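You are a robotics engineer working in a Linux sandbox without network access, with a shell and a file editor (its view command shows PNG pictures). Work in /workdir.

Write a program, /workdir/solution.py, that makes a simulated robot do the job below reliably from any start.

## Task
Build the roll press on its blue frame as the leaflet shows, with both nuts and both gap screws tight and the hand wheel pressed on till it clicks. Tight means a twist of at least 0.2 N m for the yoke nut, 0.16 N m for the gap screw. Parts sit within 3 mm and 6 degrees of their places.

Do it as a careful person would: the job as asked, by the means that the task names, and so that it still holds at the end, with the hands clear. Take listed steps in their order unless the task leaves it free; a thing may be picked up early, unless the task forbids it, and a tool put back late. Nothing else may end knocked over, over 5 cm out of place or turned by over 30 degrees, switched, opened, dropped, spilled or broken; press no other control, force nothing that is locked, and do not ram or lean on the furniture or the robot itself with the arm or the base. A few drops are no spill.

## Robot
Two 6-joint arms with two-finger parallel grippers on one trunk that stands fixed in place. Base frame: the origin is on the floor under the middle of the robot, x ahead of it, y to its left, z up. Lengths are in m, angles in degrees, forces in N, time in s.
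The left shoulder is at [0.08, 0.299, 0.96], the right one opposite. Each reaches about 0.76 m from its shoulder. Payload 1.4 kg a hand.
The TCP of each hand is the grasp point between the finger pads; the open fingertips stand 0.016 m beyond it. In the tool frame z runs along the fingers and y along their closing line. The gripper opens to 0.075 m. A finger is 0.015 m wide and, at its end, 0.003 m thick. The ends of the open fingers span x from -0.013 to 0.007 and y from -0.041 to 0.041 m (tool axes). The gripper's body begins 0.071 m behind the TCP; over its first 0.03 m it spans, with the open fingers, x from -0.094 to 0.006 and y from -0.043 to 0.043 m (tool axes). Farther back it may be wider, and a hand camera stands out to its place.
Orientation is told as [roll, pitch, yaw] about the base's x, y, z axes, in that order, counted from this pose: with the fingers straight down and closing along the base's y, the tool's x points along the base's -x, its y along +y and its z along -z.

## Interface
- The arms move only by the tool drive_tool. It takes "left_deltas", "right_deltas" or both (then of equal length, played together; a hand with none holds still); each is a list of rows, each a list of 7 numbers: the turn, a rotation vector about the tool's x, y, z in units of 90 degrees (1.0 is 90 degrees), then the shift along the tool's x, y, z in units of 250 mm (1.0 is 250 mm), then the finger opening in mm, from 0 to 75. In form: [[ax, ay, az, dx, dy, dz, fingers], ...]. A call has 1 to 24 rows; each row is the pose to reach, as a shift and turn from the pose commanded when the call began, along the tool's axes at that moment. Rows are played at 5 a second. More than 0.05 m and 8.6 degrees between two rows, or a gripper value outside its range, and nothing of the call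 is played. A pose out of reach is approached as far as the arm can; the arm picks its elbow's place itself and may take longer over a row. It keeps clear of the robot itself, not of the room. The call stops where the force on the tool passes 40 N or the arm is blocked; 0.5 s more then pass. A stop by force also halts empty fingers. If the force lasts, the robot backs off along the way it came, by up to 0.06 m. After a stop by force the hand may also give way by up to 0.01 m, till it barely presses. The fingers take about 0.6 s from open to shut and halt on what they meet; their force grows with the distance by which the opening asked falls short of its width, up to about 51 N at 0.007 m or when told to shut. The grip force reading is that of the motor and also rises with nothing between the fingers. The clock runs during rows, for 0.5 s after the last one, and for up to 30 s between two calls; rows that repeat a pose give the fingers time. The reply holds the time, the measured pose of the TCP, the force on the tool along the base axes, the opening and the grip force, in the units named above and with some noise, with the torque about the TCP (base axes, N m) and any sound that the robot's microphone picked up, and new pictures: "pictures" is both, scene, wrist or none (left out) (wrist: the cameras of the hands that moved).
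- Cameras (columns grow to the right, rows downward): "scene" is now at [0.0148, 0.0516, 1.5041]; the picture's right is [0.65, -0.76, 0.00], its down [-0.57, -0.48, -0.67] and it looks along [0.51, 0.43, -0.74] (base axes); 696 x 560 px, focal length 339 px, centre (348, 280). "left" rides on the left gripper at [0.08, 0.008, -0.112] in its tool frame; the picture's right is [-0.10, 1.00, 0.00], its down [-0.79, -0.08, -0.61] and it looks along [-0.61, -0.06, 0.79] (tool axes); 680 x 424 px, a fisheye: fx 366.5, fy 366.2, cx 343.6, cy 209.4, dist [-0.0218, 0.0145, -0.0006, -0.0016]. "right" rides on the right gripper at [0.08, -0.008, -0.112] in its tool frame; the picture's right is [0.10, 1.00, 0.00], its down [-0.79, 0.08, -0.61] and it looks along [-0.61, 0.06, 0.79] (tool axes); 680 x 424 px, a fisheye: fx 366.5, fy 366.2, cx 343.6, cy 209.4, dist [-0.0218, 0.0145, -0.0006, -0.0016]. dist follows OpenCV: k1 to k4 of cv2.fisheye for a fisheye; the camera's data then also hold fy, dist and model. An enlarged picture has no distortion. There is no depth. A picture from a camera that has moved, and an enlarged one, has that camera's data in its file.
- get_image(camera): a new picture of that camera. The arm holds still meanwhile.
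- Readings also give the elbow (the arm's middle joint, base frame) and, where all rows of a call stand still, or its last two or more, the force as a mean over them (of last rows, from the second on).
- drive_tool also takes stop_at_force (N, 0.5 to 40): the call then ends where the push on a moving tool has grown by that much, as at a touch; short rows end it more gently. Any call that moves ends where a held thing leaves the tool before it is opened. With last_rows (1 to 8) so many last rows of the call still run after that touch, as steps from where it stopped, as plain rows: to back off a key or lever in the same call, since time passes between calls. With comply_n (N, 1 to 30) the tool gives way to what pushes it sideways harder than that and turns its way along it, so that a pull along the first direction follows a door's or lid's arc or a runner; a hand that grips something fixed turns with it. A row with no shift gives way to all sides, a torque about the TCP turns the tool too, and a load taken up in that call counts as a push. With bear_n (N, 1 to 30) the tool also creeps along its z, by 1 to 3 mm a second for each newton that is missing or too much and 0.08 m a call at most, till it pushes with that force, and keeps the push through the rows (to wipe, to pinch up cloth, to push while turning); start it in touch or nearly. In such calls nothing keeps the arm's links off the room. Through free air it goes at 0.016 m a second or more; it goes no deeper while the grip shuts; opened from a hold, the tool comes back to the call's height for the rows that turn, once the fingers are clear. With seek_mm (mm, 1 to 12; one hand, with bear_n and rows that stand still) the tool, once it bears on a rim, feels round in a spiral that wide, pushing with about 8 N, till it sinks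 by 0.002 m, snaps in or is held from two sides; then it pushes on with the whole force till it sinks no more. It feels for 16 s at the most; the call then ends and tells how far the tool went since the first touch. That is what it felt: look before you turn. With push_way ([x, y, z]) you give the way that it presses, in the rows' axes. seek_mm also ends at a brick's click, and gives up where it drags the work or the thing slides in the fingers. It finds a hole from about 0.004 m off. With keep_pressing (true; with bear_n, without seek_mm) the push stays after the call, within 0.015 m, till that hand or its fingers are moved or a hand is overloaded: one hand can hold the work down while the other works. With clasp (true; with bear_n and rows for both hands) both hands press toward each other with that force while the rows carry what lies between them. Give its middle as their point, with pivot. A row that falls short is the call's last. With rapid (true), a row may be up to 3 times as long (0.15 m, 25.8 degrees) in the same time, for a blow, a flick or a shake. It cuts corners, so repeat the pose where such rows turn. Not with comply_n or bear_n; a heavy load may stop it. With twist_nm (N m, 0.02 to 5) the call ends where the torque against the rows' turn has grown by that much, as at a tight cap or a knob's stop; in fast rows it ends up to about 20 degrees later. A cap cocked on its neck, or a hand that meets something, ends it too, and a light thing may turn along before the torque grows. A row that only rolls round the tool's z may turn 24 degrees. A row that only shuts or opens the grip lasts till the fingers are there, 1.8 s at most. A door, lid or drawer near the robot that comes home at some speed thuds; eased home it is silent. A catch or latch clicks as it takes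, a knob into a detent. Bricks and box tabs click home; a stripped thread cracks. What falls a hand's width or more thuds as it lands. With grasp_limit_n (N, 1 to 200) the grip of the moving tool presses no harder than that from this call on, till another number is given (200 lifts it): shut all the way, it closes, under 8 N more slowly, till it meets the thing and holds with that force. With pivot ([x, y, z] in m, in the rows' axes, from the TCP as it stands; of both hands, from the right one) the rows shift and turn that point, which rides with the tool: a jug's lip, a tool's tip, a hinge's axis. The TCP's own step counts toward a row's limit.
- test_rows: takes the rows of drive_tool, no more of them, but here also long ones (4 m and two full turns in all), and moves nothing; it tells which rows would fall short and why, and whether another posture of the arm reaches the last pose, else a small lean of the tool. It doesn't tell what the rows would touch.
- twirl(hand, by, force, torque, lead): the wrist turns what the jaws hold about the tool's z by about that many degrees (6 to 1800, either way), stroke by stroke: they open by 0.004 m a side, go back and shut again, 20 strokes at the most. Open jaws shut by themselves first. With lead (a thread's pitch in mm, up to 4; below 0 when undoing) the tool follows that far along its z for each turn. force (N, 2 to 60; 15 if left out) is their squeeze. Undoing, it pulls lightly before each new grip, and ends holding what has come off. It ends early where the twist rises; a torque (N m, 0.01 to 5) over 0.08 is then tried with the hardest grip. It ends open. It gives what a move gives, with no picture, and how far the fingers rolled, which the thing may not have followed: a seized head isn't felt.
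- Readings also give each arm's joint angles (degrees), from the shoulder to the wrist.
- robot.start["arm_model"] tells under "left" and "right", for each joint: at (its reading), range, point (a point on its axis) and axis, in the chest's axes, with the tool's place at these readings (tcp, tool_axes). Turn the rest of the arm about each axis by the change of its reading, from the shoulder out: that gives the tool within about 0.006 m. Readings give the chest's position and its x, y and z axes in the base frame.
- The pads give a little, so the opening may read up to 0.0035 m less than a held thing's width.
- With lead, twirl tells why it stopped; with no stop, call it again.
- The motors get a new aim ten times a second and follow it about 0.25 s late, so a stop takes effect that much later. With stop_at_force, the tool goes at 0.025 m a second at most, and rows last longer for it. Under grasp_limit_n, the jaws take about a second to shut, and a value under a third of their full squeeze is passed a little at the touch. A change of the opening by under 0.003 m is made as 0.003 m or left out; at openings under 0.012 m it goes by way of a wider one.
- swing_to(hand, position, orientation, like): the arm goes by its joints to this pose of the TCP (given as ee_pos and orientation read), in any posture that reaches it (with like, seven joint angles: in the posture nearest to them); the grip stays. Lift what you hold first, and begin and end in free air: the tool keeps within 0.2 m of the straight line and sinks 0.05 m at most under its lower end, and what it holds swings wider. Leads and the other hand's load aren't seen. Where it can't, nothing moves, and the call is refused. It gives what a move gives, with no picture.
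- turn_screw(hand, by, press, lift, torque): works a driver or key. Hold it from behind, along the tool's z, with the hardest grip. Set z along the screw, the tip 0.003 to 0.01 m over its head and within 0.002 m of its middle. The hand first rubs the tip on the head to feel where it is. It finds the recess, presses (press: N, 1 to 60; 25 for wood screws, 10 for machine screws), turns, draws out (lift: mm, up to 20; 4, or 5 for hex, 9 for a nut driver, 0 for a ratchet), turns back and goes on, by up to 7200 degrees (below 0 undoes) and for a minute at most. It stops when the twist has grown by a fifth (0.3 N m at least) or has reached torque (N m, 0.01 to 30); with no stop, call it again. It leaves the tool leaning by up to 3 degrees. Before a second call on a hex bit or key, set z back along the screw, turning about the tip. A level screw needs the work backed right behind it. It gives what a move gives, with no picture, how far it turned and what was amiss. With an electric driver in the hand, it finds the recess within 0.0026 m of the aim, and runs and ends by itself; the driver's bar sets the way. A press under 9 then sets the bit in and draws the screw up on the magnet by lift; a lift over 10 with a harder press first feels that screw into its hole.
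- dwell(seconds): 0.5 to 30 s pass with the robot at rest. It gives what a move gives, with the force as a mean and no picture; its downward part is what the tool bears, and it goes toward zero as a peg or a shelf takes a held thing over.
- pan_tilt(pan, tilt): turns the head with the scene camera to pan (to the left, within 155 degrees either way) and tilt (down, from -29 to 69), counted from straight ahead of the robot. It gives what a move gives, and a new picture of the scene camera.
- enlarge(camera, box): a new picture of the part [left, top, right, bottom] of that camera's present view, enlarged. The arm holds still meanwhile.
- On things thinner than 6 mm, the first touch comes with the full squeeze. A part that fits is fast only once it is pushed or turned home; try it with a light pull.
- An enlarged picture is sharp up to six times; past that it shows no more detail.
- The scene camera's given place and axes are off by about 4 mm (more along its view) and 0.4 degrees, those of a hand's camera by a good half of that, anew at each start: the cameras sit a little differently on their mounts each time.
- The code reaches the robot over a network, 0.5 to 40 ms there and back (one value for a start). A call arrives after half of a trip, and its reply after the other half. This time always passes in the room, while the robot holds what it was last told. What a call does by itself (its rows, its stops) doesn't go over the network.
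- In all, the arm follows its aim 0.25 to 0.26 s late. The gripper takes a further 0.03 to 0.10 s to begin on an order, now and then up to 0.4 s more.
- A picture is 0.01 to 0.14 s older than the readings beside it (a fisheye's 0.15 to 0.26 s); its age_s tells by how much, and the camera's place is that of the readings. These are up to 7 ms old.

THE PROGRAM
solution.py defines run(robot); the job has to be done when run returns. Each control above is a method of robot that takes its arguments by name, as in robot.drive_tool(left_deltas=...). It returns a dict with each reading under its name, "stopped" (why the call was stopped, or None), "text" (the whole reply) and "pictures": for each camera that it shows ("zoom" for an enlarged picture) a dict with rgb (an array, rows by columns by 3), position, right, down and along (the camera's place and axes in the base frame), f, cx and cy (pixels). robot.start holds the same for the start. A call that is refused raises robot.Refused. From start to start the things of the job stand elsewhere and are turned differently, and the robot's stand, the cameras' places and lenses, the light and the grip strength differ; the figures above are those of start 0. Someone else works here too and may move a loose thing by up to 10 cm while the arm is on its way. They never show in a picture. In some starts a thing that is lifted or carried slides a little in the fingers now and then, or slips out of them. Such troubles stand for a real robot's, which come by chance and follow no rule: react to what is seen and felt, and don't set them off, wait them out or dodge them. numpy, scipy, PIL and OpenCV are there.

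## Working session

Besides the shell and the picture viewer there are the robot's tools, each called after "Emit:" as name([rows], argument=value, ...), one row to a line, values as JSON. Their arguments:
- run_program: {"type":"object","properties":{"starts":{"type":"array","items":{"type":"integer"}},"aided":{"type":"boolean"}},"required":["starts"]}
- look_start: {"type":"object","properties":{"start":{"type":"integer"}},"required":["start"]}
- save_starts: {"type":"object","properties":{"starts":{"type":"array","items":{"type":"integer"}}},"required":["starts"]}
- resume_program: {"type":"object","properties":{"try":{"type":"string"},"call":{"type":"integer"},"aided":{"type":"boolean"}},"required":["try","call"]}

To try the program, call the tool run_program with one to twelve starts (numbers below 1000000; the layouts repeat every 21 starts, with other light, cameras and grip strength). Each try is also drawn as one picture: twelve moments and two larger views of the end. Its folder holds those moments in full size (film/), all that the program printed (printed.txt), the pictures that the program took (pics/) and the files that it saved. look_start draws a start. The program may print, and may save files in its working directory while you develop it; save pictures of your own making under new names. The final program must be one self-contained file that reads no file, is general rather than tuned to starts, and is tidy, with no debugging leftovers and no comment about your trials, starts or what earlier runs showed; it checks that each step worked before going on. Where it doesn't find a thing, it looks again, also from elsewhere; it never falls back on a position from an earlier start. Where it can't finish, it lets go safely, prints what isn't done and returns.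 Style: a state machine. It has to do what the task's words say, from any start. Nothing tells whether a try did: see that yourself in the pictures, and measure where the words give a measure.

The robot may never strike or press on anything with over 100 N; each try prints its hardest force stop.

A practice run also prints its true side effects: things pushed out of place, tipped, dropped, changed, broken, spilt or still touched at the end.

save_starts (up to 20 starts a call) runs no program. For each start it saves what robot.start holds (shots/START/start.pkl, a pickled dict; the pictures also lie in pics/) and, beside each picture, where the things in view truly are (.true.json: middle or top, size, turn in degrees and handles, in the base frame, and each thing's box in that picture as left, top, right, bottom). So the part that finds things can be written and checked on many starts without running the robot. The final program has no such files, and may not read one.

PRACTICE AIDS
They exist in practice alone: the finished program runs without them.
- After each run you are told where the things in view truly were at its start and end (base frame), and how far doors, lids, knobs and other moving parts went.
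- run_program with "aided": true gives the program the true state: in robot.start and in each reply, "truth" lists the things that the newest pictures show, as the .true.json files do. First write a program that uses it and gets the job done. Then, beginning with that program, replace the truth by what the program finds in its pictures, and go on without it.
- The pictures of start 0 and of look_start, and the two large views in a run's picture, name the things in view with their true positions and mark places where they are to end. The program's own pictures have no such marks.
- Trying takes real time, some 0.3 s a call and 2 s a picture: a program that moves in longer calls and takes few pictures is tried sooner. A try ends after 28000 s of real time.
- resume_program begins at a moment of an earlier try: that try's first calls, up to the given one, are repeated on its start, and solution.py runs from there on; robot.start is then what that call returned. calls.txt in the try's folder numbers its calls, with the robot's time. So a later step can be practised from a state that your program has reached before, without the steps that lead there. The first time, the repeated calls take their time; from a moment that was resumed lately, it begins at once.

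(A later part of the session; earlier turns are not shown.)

```bash
cd /workdir && wc -l src/*.py && grep -n "SHAFT\|PRESS" src/*.py | head -30
```

```text
    81 src/a_geom.py
   193 src/b_shape.py
   175 src/c_models.py
   256 src/d_vision.py
    83 src/e_arm.py
   122 src/e_parts.py
   328 src/f_arm.py
   238 src/g_find.py
   371 src/h_plan.py
   739 src/j_job.py
  2586 total
src/c_models.py:7:SHAFT_END, HUB_SEAT, HUB_END, TEETH = 102.0, 81.5, 32.8, 17
src/c_models.py:69:        s.rod((0, -81, 0), -EY, SHAFT_END - 81, 6, "steel", (0, 1))
src/c_models.py:75:    s.rod((0, -86, 0), -EY, SHAFT_END - 86, 6, "steel", (0, 1))
src/c_models.py:142:FRAME, YOKED, PRESS = frame_shape().done(), add_yoke(frame_shape(), POST_TOP).done(), press_shape()
src/g_find.py:150:    if seen_edges(SHAFT, T, view, blockers)[4].sum() < 0.4 * seen_edges(SHAFT, T, view, [])[4].sum() + 5:
src/g_find.py:152:    return fit_pose(SHAFT, T, spread(1, 0.3), [view], blockers, 2 * MM * scale_at(view, T[:3, 3])).share
src/h_plan.py:47:            Seat(WHEEL, "hand wheel", pose(np.array([0, -HUB_SEAT - HUB_END, upper]) * MM), SHAFT_END - HUB_SEAT + 10,
src/h_plan.py:48:                 SHAFT_END - HUB_SEAT, 0, EY)]
```

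```bash
cd /workdir && sed -n 1,420p src/j_job.py
```

```text
# ---------------------------------------------------------------- the job

PARKED, LEANING = np.array([[0, 10, 95, 60, 90, 0], [25, 42, 62, 50, 90, 0]]) * DEG
PATIENCE = 8  # the setbacks at one step after which the job is given up
STANDOFF = 5 * MM  # how far before its guides a part is lined up
# Where its guides are tried if it does not go in at once: along the hand's reach and along its closing line.
FEELERS = np.array([(0, 0), (0, 0), (1.5, 0), (-1.5, 0), (0, 1), (0, -1), (3, 0), (-3, 0), (4.5, 0), (-4.5, 0)]) * MM
# A table's way over its pins: how far beyond them, as seen from the shoulder, how high over them, and the push.
SWEEP = np.array([(-3, 10, 0), (-3.5, 6, 0), (-3.5, 2, 0), (-3.2, 0, 0.5), (-2.8, 0, 1.2)] + [(x, 0, 1.5) for x in np.arange(-2.25, 7, 0.75)])
PITCH = 1.25 * MM
TIGHT = {NUT: 0.2, SCREW: 0.16}
DRAG, FREE_TWIST = 0.1, 0.1  # what the joints' friction adds to the reading of a twist, and the most that a free thread takes
NEARLY_DOWN = 3 * MM


def tolerance(across, along, turn, line, axle=np.zeros(3)):
    """Weights for a miss: so much across a line, so much along it, and so much of a turn count as 1.
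    A turn about the axle matters little."""
    weights = np.zeros((6, 6))
    weights[:3, :3] = (np.eye(3) - np.outer(line, line)) / across + np.outer(line, line) / along
    weights[3:, 3:] = (np.eye(3) - 0.7 * np.outer(axle, axle)) / turn
    return weights


def carried_over(T, doubt):
    """A pose's covariance, given in some axes, in the axes of T as seen from those."""
    R = T[:3, :3].T
    A = np.block([[R, -R @ skew(T[:3, 3])], [np.zeros((3, 3)), R]])
    return A @ doubt @ A.T


def fit_in_guides(view, seat, blockers):
    """The best fit of a part that is in its seat or on its way there; in doubt, the seated one."""
    kind = seat.kind
    info = np.linalg.inv(np.linalg.inv(spread((0.5, 0.5, 1.5), 1)) + np.outer(kind.spin, kind.spin) * (8 * DEG) ** 2)
    rises = np.arange(0, seat.entry + 4 * MM, 3 * MM)
    fits = [search_pose(kind.shape, seat.at(rise), info, view, blockers, 0, kind.spins) for rise in rises]
    fit = max(fits, key=lambda f: f.merit + 0.08 * (seat.rise(f.T) < 2.5 * MM))
    note("check", seat.name, round(fit.share, 2), fit.count, pose_step(seat.T, fit.T) / UNITS, round(fits[0].merit, 2), round(max(f.merit for f in fits[2:]), 2))  # DEV
    return fit


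def pushing(force):
    return np.r_[force, 0, 0, 0]


class Job:
    """A state machine: each state is a method that returns the next one. A step that fails raises Trouble."""

    def __init__(self, robot):
        self.robot = robot
        self.hands, self.arms = [Arm(robot, hand) for hand in SIDE], []  # all arms, and those that reach the frame
        self.seats = press_seats()  # the ones that are still empty
        self.pan = robot.start["head pan, tilt"][0]
        self.bench = self.wide = self.busy = self.move = self.winding = None
        self.height = None  # how far the nut or screw that is on its thread has still to go
        self.troubles, self.failed, self.searched = [], [], False

    def run(self, state):
        while state and len(self.troubles) < PATIENCE + 5:
            checkpoint(self, state)  # DEV
            try:
                state = state()
            except (Trouble, ValueError, self.robot.Refused) as trouble:
                note("TROUBLE", traceback.format_exc() if isinstance(trouble, ValueError) else trouble)  # DEV
                self.troubles.append(str(trouble))
                state = self.recover
        if self.seats:
            print(f"Stopped: {self.troubles[-1]}. Not done: {', '.join(seat.name for seat in self.seats)}.")
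        else:
            print("The roll press is built.")

    def recover(self):
        """Get the hand free, then go on from what is seen."""
        arm, move = self.busy, self.move
        if move:
            self.failed.append((move.arm, move.grip))
            move.arm.aim_known = False
        if arm and arm.load:
            return self.put_back if len(self.troubles) < PATIENCE + 2 else self.let_go
        if arm and arm.opening < arm.width - 2 * MM:
            arm.grip(arm.width + 6 * MM)
        if len(self.troubles) >= PATIENCE:
            return self.finish
        if self.bench is None:
            return self.begin
        return self.inspect if self.height is not None or move and self.over_seat(move.arm) else self.survey

    def let_go(self):
        """Lower a part that can be brought nowhere until it rests on what is under it, and leave it there."""
        arm = self.busy
        height = lowest(arm.load.kind.shape, arm.held())
        arm.anchor()
        arm.go(shifted(arm.tool(), -height * EZ), free=False, stop_at_force=8)
        arm.unload()
        arm.grip(arm.width + 8 * MM)
        arm.anchor()
        arm.go(shifted(arm.tool(), 50 * MM * EZ))
        return self.finish

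    def finish(self):
        self.park()

    # ---- moving about

    def parked(self, arm):
        return PARKED + JOINT[0] * (-SIDE[arm.hand] * self.pan - 80) * DEG

    def travel(self, arm, goal):
        """Take an arm, with what it holds, to a tool pose or to joint angles; the other arm makes room first."""
        if self.busy not in (None, arm):
            self.park()
        arm.aim_known &= arm is self.busy and arm.load is not None
        self.busy = arm
        for berth in (15 * MM, 20 * MM, 45 * MM):
            arm.anchor()
            arm.follow(passage(arm, arm.solve(goal)[0] if goal.ndim == 2 else goal, self.bench.solids(), berth))
            if not arm.stopped:
                return
            if berth > 15 * MM:
                arm.anchor()
                arm.follow(way_back(arm, 60 * MM), free=False)
        raise Trouble("the arm is held up on its way")

    def park(self):
        if self.busy is not None:
            self.travel(self.busy, self.parked(self.busy))
            self.busy = None

    def blockers(self, arm=None, without=None):
        """What may hide things from a camera."""
        things = [(shape, T, -CHEST_MARGIN * MM if shape is CHEST else 0.5 * MM) for shape, T in self.bench.solids(without)]
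        return things + ([(hand_shape(arm.hand, arm.width, False), arm.tool(), 1.5 * MM)] if arm else [])

    def least_share(self, kind):
        """How much of a part's outline a picture must confirm; less after each setback."""
        return max(0.3, kind.sure - 0.05 * len(self.troubles))

    # ---- getting to know the bench

    def begin(self):
        """Swing the arms out of the view and find the frame."""
        for arm in self.hands:
            arm.swing(self.parked(arm))
        for turn in (0, 45, -45, 90, -90):
            self.wide = View(self.robot.pan_tilt(pan=float(np.clip(self.pan + turn, -150, 150)), tilt=54)["pictures"]["scene"])
            frame = find_frame(self.robot, self.wide)
            if frame is not None:
                break
        else:
            raise Trouble("the blue frame is not to be seen")
        self.wide.T = inv(frame) @ self.wide.told
        self.bench = Bench(inv(turned(frame, self.wide.told[:3, 3], np.cross(frame[:3, 2], EZ))), find_leaflet(self.wide))
        for arm in self.hands:
            arm.stand(self.bench.base)
        note("frame", frame[:3, 3], heading(frame) / DEG)  # DEV
        return self.survey

    def close_up(self, points):
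        return enlarged(self.robot, self.wide, points)

    def take_stock(self, views, close_up, arm=None):
        """List the loose parts from these pictures; one that they do not show stays where it was last seen."""
        kinds, known, self.bench.parts = [seat.kind for seat in self.seats], self.bench.parts, []
        blockers = self.blockers(arm)
        found = detect(views, kinds, blockers)
        for part in [p for p in found if p.certain()] + known + found:
            places = sum(LOOKS[kind] is LOOKS[part.kind] for kind in kinds)
            if sum(LOOKS[p.kind] is LOOKS[part.kind] for p in self.bench.parts) < places and not any(map(part.overlaps, self.bench.parts)):
                self.bench.add(part)
        rolls = [part for part in self.bench.parts if part.kind in ROLLS]
        ends = [measure_roll(roll, close_up, blockers) if roll in found else float(roll.kind is UPPER_ROLL) for roll in rolls]
        for roll, end in zip(rolls, ends):
            roll.kind = UPPER_ROLL if LOWER_ROLL not in kinds or end > (np.mean(ends) if len(ends) > 1 else 0.3) else LOWER_ROLL
        note("stock", len(self.bench.parts), "of", len(kinds), np.array(ends), [(p.kind.name[:6], np.round(p.middle()[:2] / MM).astype(int).tolist(), round(float(p.merit), 2)) + (() if p.stand or p.T[2, 2] > 0.9 else (p.T[2, :3].round(1).tolist(),)) for p in self.bench.parts if p in found and not any(norm(p.middle() - k.middle()) < 0.012 for k in known)])  # DEV

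    def survey(self):
        """Look over the whole bench with the head camera."""
        self.park()
        size = np.diff(BENCH_AREA, axis=0)[0] / (2, 4)
        middles = [np.r_[BENCH_AREA[0] + size * (i + 0.5, j + 0.5), 0] for i in range(2) for j in range(4)]
        views = [self.close_up(around(middle, size / 2 + 0.02, (0, 0.04))) for middle in middles]
        keep_views(views)  # DEV
        self.take_stock(list(filter(None, views)), self.close_up)
        self.searched = False
        return self.choose if self.arms else self.calibrate

    def calibrate(self):
        """Each arm that reaches the frame looks at it from several sides."""
        useful = []
        for arm in self.hands:
            views = [(0.06 * EZ, 0, 5, 0.38), (0.06 * EZ, 35, 5, 0.32), (0.06 * EZ, -35, 5, 0.32), (0.08 * EZ, 0, 40, 0.3)]
            if norm(apply(arm.base, shoulder(arm.hand))[:2]) > 0.7:
                continue
            fits = 0
            for target, *how in views:
                T = vantage(arm, target, self.bench.solids(), *how)
                if T is not None:
                    self.travel(arm, T)
                    search = (0.08, 0.03, 0.02, 0.02)[fits]
                    view = arm.look(around(np.zeros(3), 0.1 + search, (0, 0.12)))
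                    fits += arm.locate(view, FRAME, np.eye(4), np.zeros((6, 6)), self.blockers(arm)[1:], search, 0.4).share >= 0.4
            if fits < 2:
                raise Trouble("a hand camera does not find the frame")
            useful.append(arm)
        if not useful:
            raise Trouble("the frame is out of reach")
        note("calibrated", [(a.hand, a.state[BASE] / MM, a.state[OFFSETS] / DEG) for a in useful])  # DEV
        self.arms = useful
        return self.choose

    def search(self):
        """Look for missing parts: behind each shoulder while that arm leans away, then with the hand cameras,
        first where the last part was handled."""
        self.searched = True
        for arm in self.arms:
            shade = self.wide.on_level(self.wide.project(apply(arm.base, shoulder(arm.hand)) + 0.1 * EZ), 0)
            if (BENCH_AREA[0] < shade[:2]).all() and (shade[:2] < BENCH_AREA[1]).all():
                self.travel(arm, LEANING)
                views = [self.close_up(around(shade + y * EY, 0.15, (0, 0.04))) for y in (-0.08, 0.08)]
                keep_views(views)  # DEV
                self.take_stock(list(filter(None, views)), self.close_up, arm)
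        near = self.move.part.middle() if self.move else np.zeros(3)
        spots = [np.array([x, y, 0]) for x in (-0.17, 0.1) for y in (-0.42, -0.17, 0.1, 0.35)]
        for spot in sorted(spots, key=lambda spot: norm((spot - near)[:2])):
            if len(self.bench.parts) >= len(self.seats):
                break
            arm = min(self.arms, key=lambda a: norm(apply(a.base, shoulder(a.hand)) - spot))
            poses = (vantage(arm, spot, self.bench.solids(), turn, -35, 0.33) for turn in (0, 45, -45, 90, -90))
            T = next((T for T in poses if T is not None), None)
            if T is not None:
                self.travel(arm, T)
                view = arm.look()
                keep_views([view])  # DEV
                self.take_stock([view], arm.look, arm)
        return self.choose

    # ---- taking a part

    def choose(self):
        """Plan the next move."""
        if not self.seats or len(self.troubles) >= PATIENCE:
            return self.finish
        if len(self.bench.parts) < len(self.seats) and not self.searched:
            return self.search
        seat, self.move = self.seats[0], None
        parts = [part for part in self.bench.parts if part.kind is seat.kind]
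        if not parts:
            raise Trouble(f"no {seat.kind.name} is to be seen")
        self.move = move = best_move(self.arms, parts, seat, self.bench, self.failed)
        if move is None:
            raise Trouble(f"no arm can bring the {seat.name} to its place")
        note("plan", seat.name, move.seat.name[:5], move.note, (move.part.T @ move.take)[:3, 2], (move.seat.T @ move.give)[:3, 2], move.release / MM)  # DEV
        return self.pick

    def sight_part(self, search, strictness):
        """Fit the part that is to be taken in a new picture; tells how far it lies from where it was thought to."""
        move = self.move
        arm, part, kind, before = move.arm, move.part, move.part.kind, move.part.T
        view = arm.look(around(part.middle(), 0.8 * kind.shape.size + search, (-0.02, 0.02)))
        blockers, least = self.blockers(arm, part), strictness * self.least_share(kind)
        fit = arm.locate(view, kind.shape, before, kind.doubt(before, 3, 3, 0.7 if part.stand else 0.2), blockers, search, least, kind.guesses)
        note("part", kind.name, round(fit.share, 2), pose_step(before, fit.T) / UNITS)  # DEV
        if fit.share < least:
            self.bench.parts.remove(part)
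            raise Trouble(f"the {kind.name} is not where it was seen")
        if kind is LOWER_ROLL and (long_end(view, fit.T, blockers) or 0) > 0.5:
            for roll in [p for p in self.bench.parts if p.kind in ROLLS]:
                roll.kind = UPPER_ROLL if roll is part else LOWER_ROLL
            raise Trouble("the roll under the hand is the upper one")
        part.T, grasp = kind.levelled(before, fit.T), before @ move.take
        move.take = kind.own_turn(part.T[:3, :3].T @ before[:3, :3]) @ move.take
        step = pose_step(grasp, part.T @ move.take)
        return norm(step[:3]) + 0.04 * norm(step[3:])

    def pick(self):
        move = self.move
        arm, part = move.arm, move.part
        hover = hover_over(part.kind) * EZ
        arm.opening = move.grip.wide
        self.travel(arm, shifted(part.T @ move.take, hover))
        if self.sight_part(15 * MM, 1) > 15 * MM:
            self.troubles.append(f"the {part.kind.name} does not stay in its place")
            return self.choose
        above = shifted(part.T @ move.take, hover)
        if norm((above - arm.tool())[:2, 3]) > 4 * MM:
            arm.go(above)
        arm.go(part.T @ move.take)
        if self.sight_part(4 * MM, 0.75) > 8 * MM:
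            self.troubles.append(f"the {part.kind.name} does not stay in its place")
            arm.go(shifted(arm.tool(), hover))
            return self.choose
        T = part.T @ move.take
        if arm.settle(T, T[:3, 3], tolerance(1.5 * MM, 1.5 * MM, 2 * DEG, EZ), 10) > 1.6:
            raise Trouble(f"the fingers do not get round the {part.kind.name}")
        arm.grip(0)
        note("width", arm.width / MM, move.grip.width / MM)  # DEV
        if abs(arm.width + 0.5 * MM - move.grip.width) > 3 * MM:
            raise Trouble(f"the grip on the {part.kind.name} failed")
        self.bench.parts.remove(part)
        arm.take(part.kind, step_pose(move.take, pose_step(T, arm.tool()) * (1, 0, 1, 0, 1, 0)))
        arm.go(shifted(arm.tool(), hover))
        return self.carry

    # ---- bringing it

    def tool_for(self, rise):
        """The tool's pose that brings the held part to its seat, so far short of it."""
        move, hold = self.move, self.move.arm.hold()
        return move.seat.at(rise) @ move.seat.kind.own_turn(move.give[:3, :3] @ hold[:3, :3].T) @ hold

    def rise(self):
        return self.move.seat.rise(self.move.arm.held())

    def over_seat(self, arm):
        move = self.move
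        return move.seat in self.seats and norm((move.seat.T @ move.give - arm.tool())[:2, 3]) < 40 * MM

    def sight_press(self, arm, seat, part, search):
        """Fit the frame in a new picture, around the seat that is being filled by a part with this pose.
        Gives that picture, or None if it does not show the frame."""
        yoked = all(other.kind is not YOKE for other in self.seats)
        for reach, least in ((search, 0.3), (search + 12 * MM, 0.2)):
            others = [b for b in self.blockers(arm)[1:] if not (yoked and b[0] is YOKE.shape)] + [(seat.kind.shape, part, 2 * MM)]
            view = arm.look(around(apply(seat.at(seat.entry), seat.kind.shape.middle), 0.07, (-0.07, 0.03)))
            fit = arm.locate(view, YOKED if yoked else FRAME, np.eye(4), np.zeros((6, 6)), others, reach, least)
            if fit.share >= least:
                return view
            note("  poor frame", fit.share)  # DEV
            arm.doubt[LOCAL, LOCAL] += np.linalg.inv(spread(3, 0.2))
        return None

    def sight_frame(self, search=3 * MM):
        if not self.sight_press(self.move.arm, self.move.seat, self.move.arm.held(), search):
            raise Trouble("the hand camera does not find the frame")

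    def sight_held(self):
        """Fit the held part in a close picture, if need be as one that has slid or turned; tells whether it is seen."""
        arm, kind = self.move.arm, self.move.seat.kind
        T, grip, blockers = arm.held(), inv(arm.hold()), self.blockers(arm)
        nods = [inv(grip) @ turned(grip, 8 * MM * EZ, a * DEG * EY) for a in (-30, -20, -10, 10, 20, 30)]
        if seen_edges(kind.shape, T, arm.lens.at(arm.camera()), blockers)[4].sum() < 15:
            return False
        for margin, doubt, guesses in ((4 * MM, spread(2, (0.7, 2, 0.7)), []), (15 * MM, spread((6, 2, 6), (2, 15, 2)), nods)):
            view = arm.look(np.vstack([apply(shifted(T, margin * e), kind.shape.cloud) for e in (EZ, -EZ, EY, -EY, EX, -EX)]), 70)
            info = np.linalg.inv(carried_over(grip, np.linalg.inv(doubt)) + np.outer(kind.spin, kind.spin) * (8 * DEG) ** 2)
            fit = search_pose(kind.shape, arm.held(), info, view, self.blockers(arm), margin + MM, kind.guesses + guesses)
            note("held", round(fit.share, 2), fit.count, pose_step(arm.held(), fit.T) / UNITS)  # DEV
            if fit.share >= self.least_share(kind):
                arm.load.seen = inv(view.T) @ fit.T
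                return True
        return False

    def revise(self):
        """Make sure that the part can be put in as it now lies in the fingers."""
        seat = self.move.seat
        slide = pose_step(seat.T @ self.move.give, self.tool_for(0))
        if norm(slide[:3]) > 5 * MM or norm(slide[3:]) > 6 * DEG:
            move = revised_move(self.move, self.bench)
            note("revised", slide / UNITS, move and move.release / MM)  # DEV
            if move is None:
                raise Trouble(f"the {seat.name} has slid in the fingers")
            self.move = move

    def carry(self):
        arm, seat = self.move.arm, self.move.seat
        self.travel(arm, self.tool_for(seat.approach))
        if seat not in self.seats:
            return self.lay_down
        self.sight_frame(10 * MM)
        if not self.sight_held():
            raise Trouble(f"the {seat.name} is not seen in the fingers")
        self.revise()
        if seat.kind is TABLE:
            return self.slide_on
        weights = tolerance(1.5 * MM, 8 * MM, 2 * DEG, seat.way, seat.T[:3, :3] @ seat.kind.spin[3:])
        arm.settle(self.tool_for(seat.approach), seat.tip(seat.approach), weights, 3)
        return self.insert

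    def put_back(self):
        """Take a part that cannot be put in as it is held back to the bench."""
        move = self.move
        arm, part = move.arm, move.part
        if self.over_seat(arm):
            arm.anchor()
            arm.go(move.seat.at(move.seat.approach) @ move.give, free=False)
        self.move = best_set_down(move, self.bench)
        if self.move is None:
            arm.take(part.kind, move.take)
            self.move = Move(arm, move.grip, part, move.take, spare_seat(part.kind, part.T), move.take, 0.0)
        return self.carry

    def lay_down(self):
        """Set the part on the bench. One that has turned too far in the fingers is left to right itself there."""
        move = self.move
        arm, seat, seen = move.arm, move.seat, move.arm.load.seen
        self.sight_held()
        if Spot([arm], seat.kind, seat.T, self.bench.solids(), present_holds(arm)).best(move.grip)[0] == np.inf:
            arm.load.seen = seen
        arm.go(self.tool_for(8 * MM))
        arm.settle(self.tool_for(6 * MM), seat.tip(6 * MM), tolerance(3 * MM, 2 * MM, 2 * DEG, EZ), 3)
        self.advance(-2 * MM, 1.5)
        T = arm.held()
        arm.unload()
        arm.grip(move.grip.wide)
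        self.bench.add(Part(seat.kind, shifted(seat.T, (apply(T, seat.kind.shape.middle) - apply(seat.T, seat.kind.shape.middle)) * (1, 1, 0)),
                            move.part.stand if seat.T is move.part.T else None))
        arm.go(shifted(arm.tool(), seat.approach * EZ))
        return self.choose

    # ---- putting it in

    def lead(self):
        """The joints' step that advances the held part by a metre, and where that takes the part. As few joints as
        possible share in it: friction then holds the others where they are."""
        arm, way = self.move.arm, self.move.seat.way
        J = arm.slopes(arm.angles(), arm.held()[:3, 3])[:3]
        joints = [1] if way[2] < 0 else [0] if abs(unit(J[:, 0]) @ way) > 0.9 else [0, 3]
        step = np.linalg.lstsq(J[:, joints], way, rcond=None)[0] @ JOINT[joints]
        step /= way @ J @ step
```

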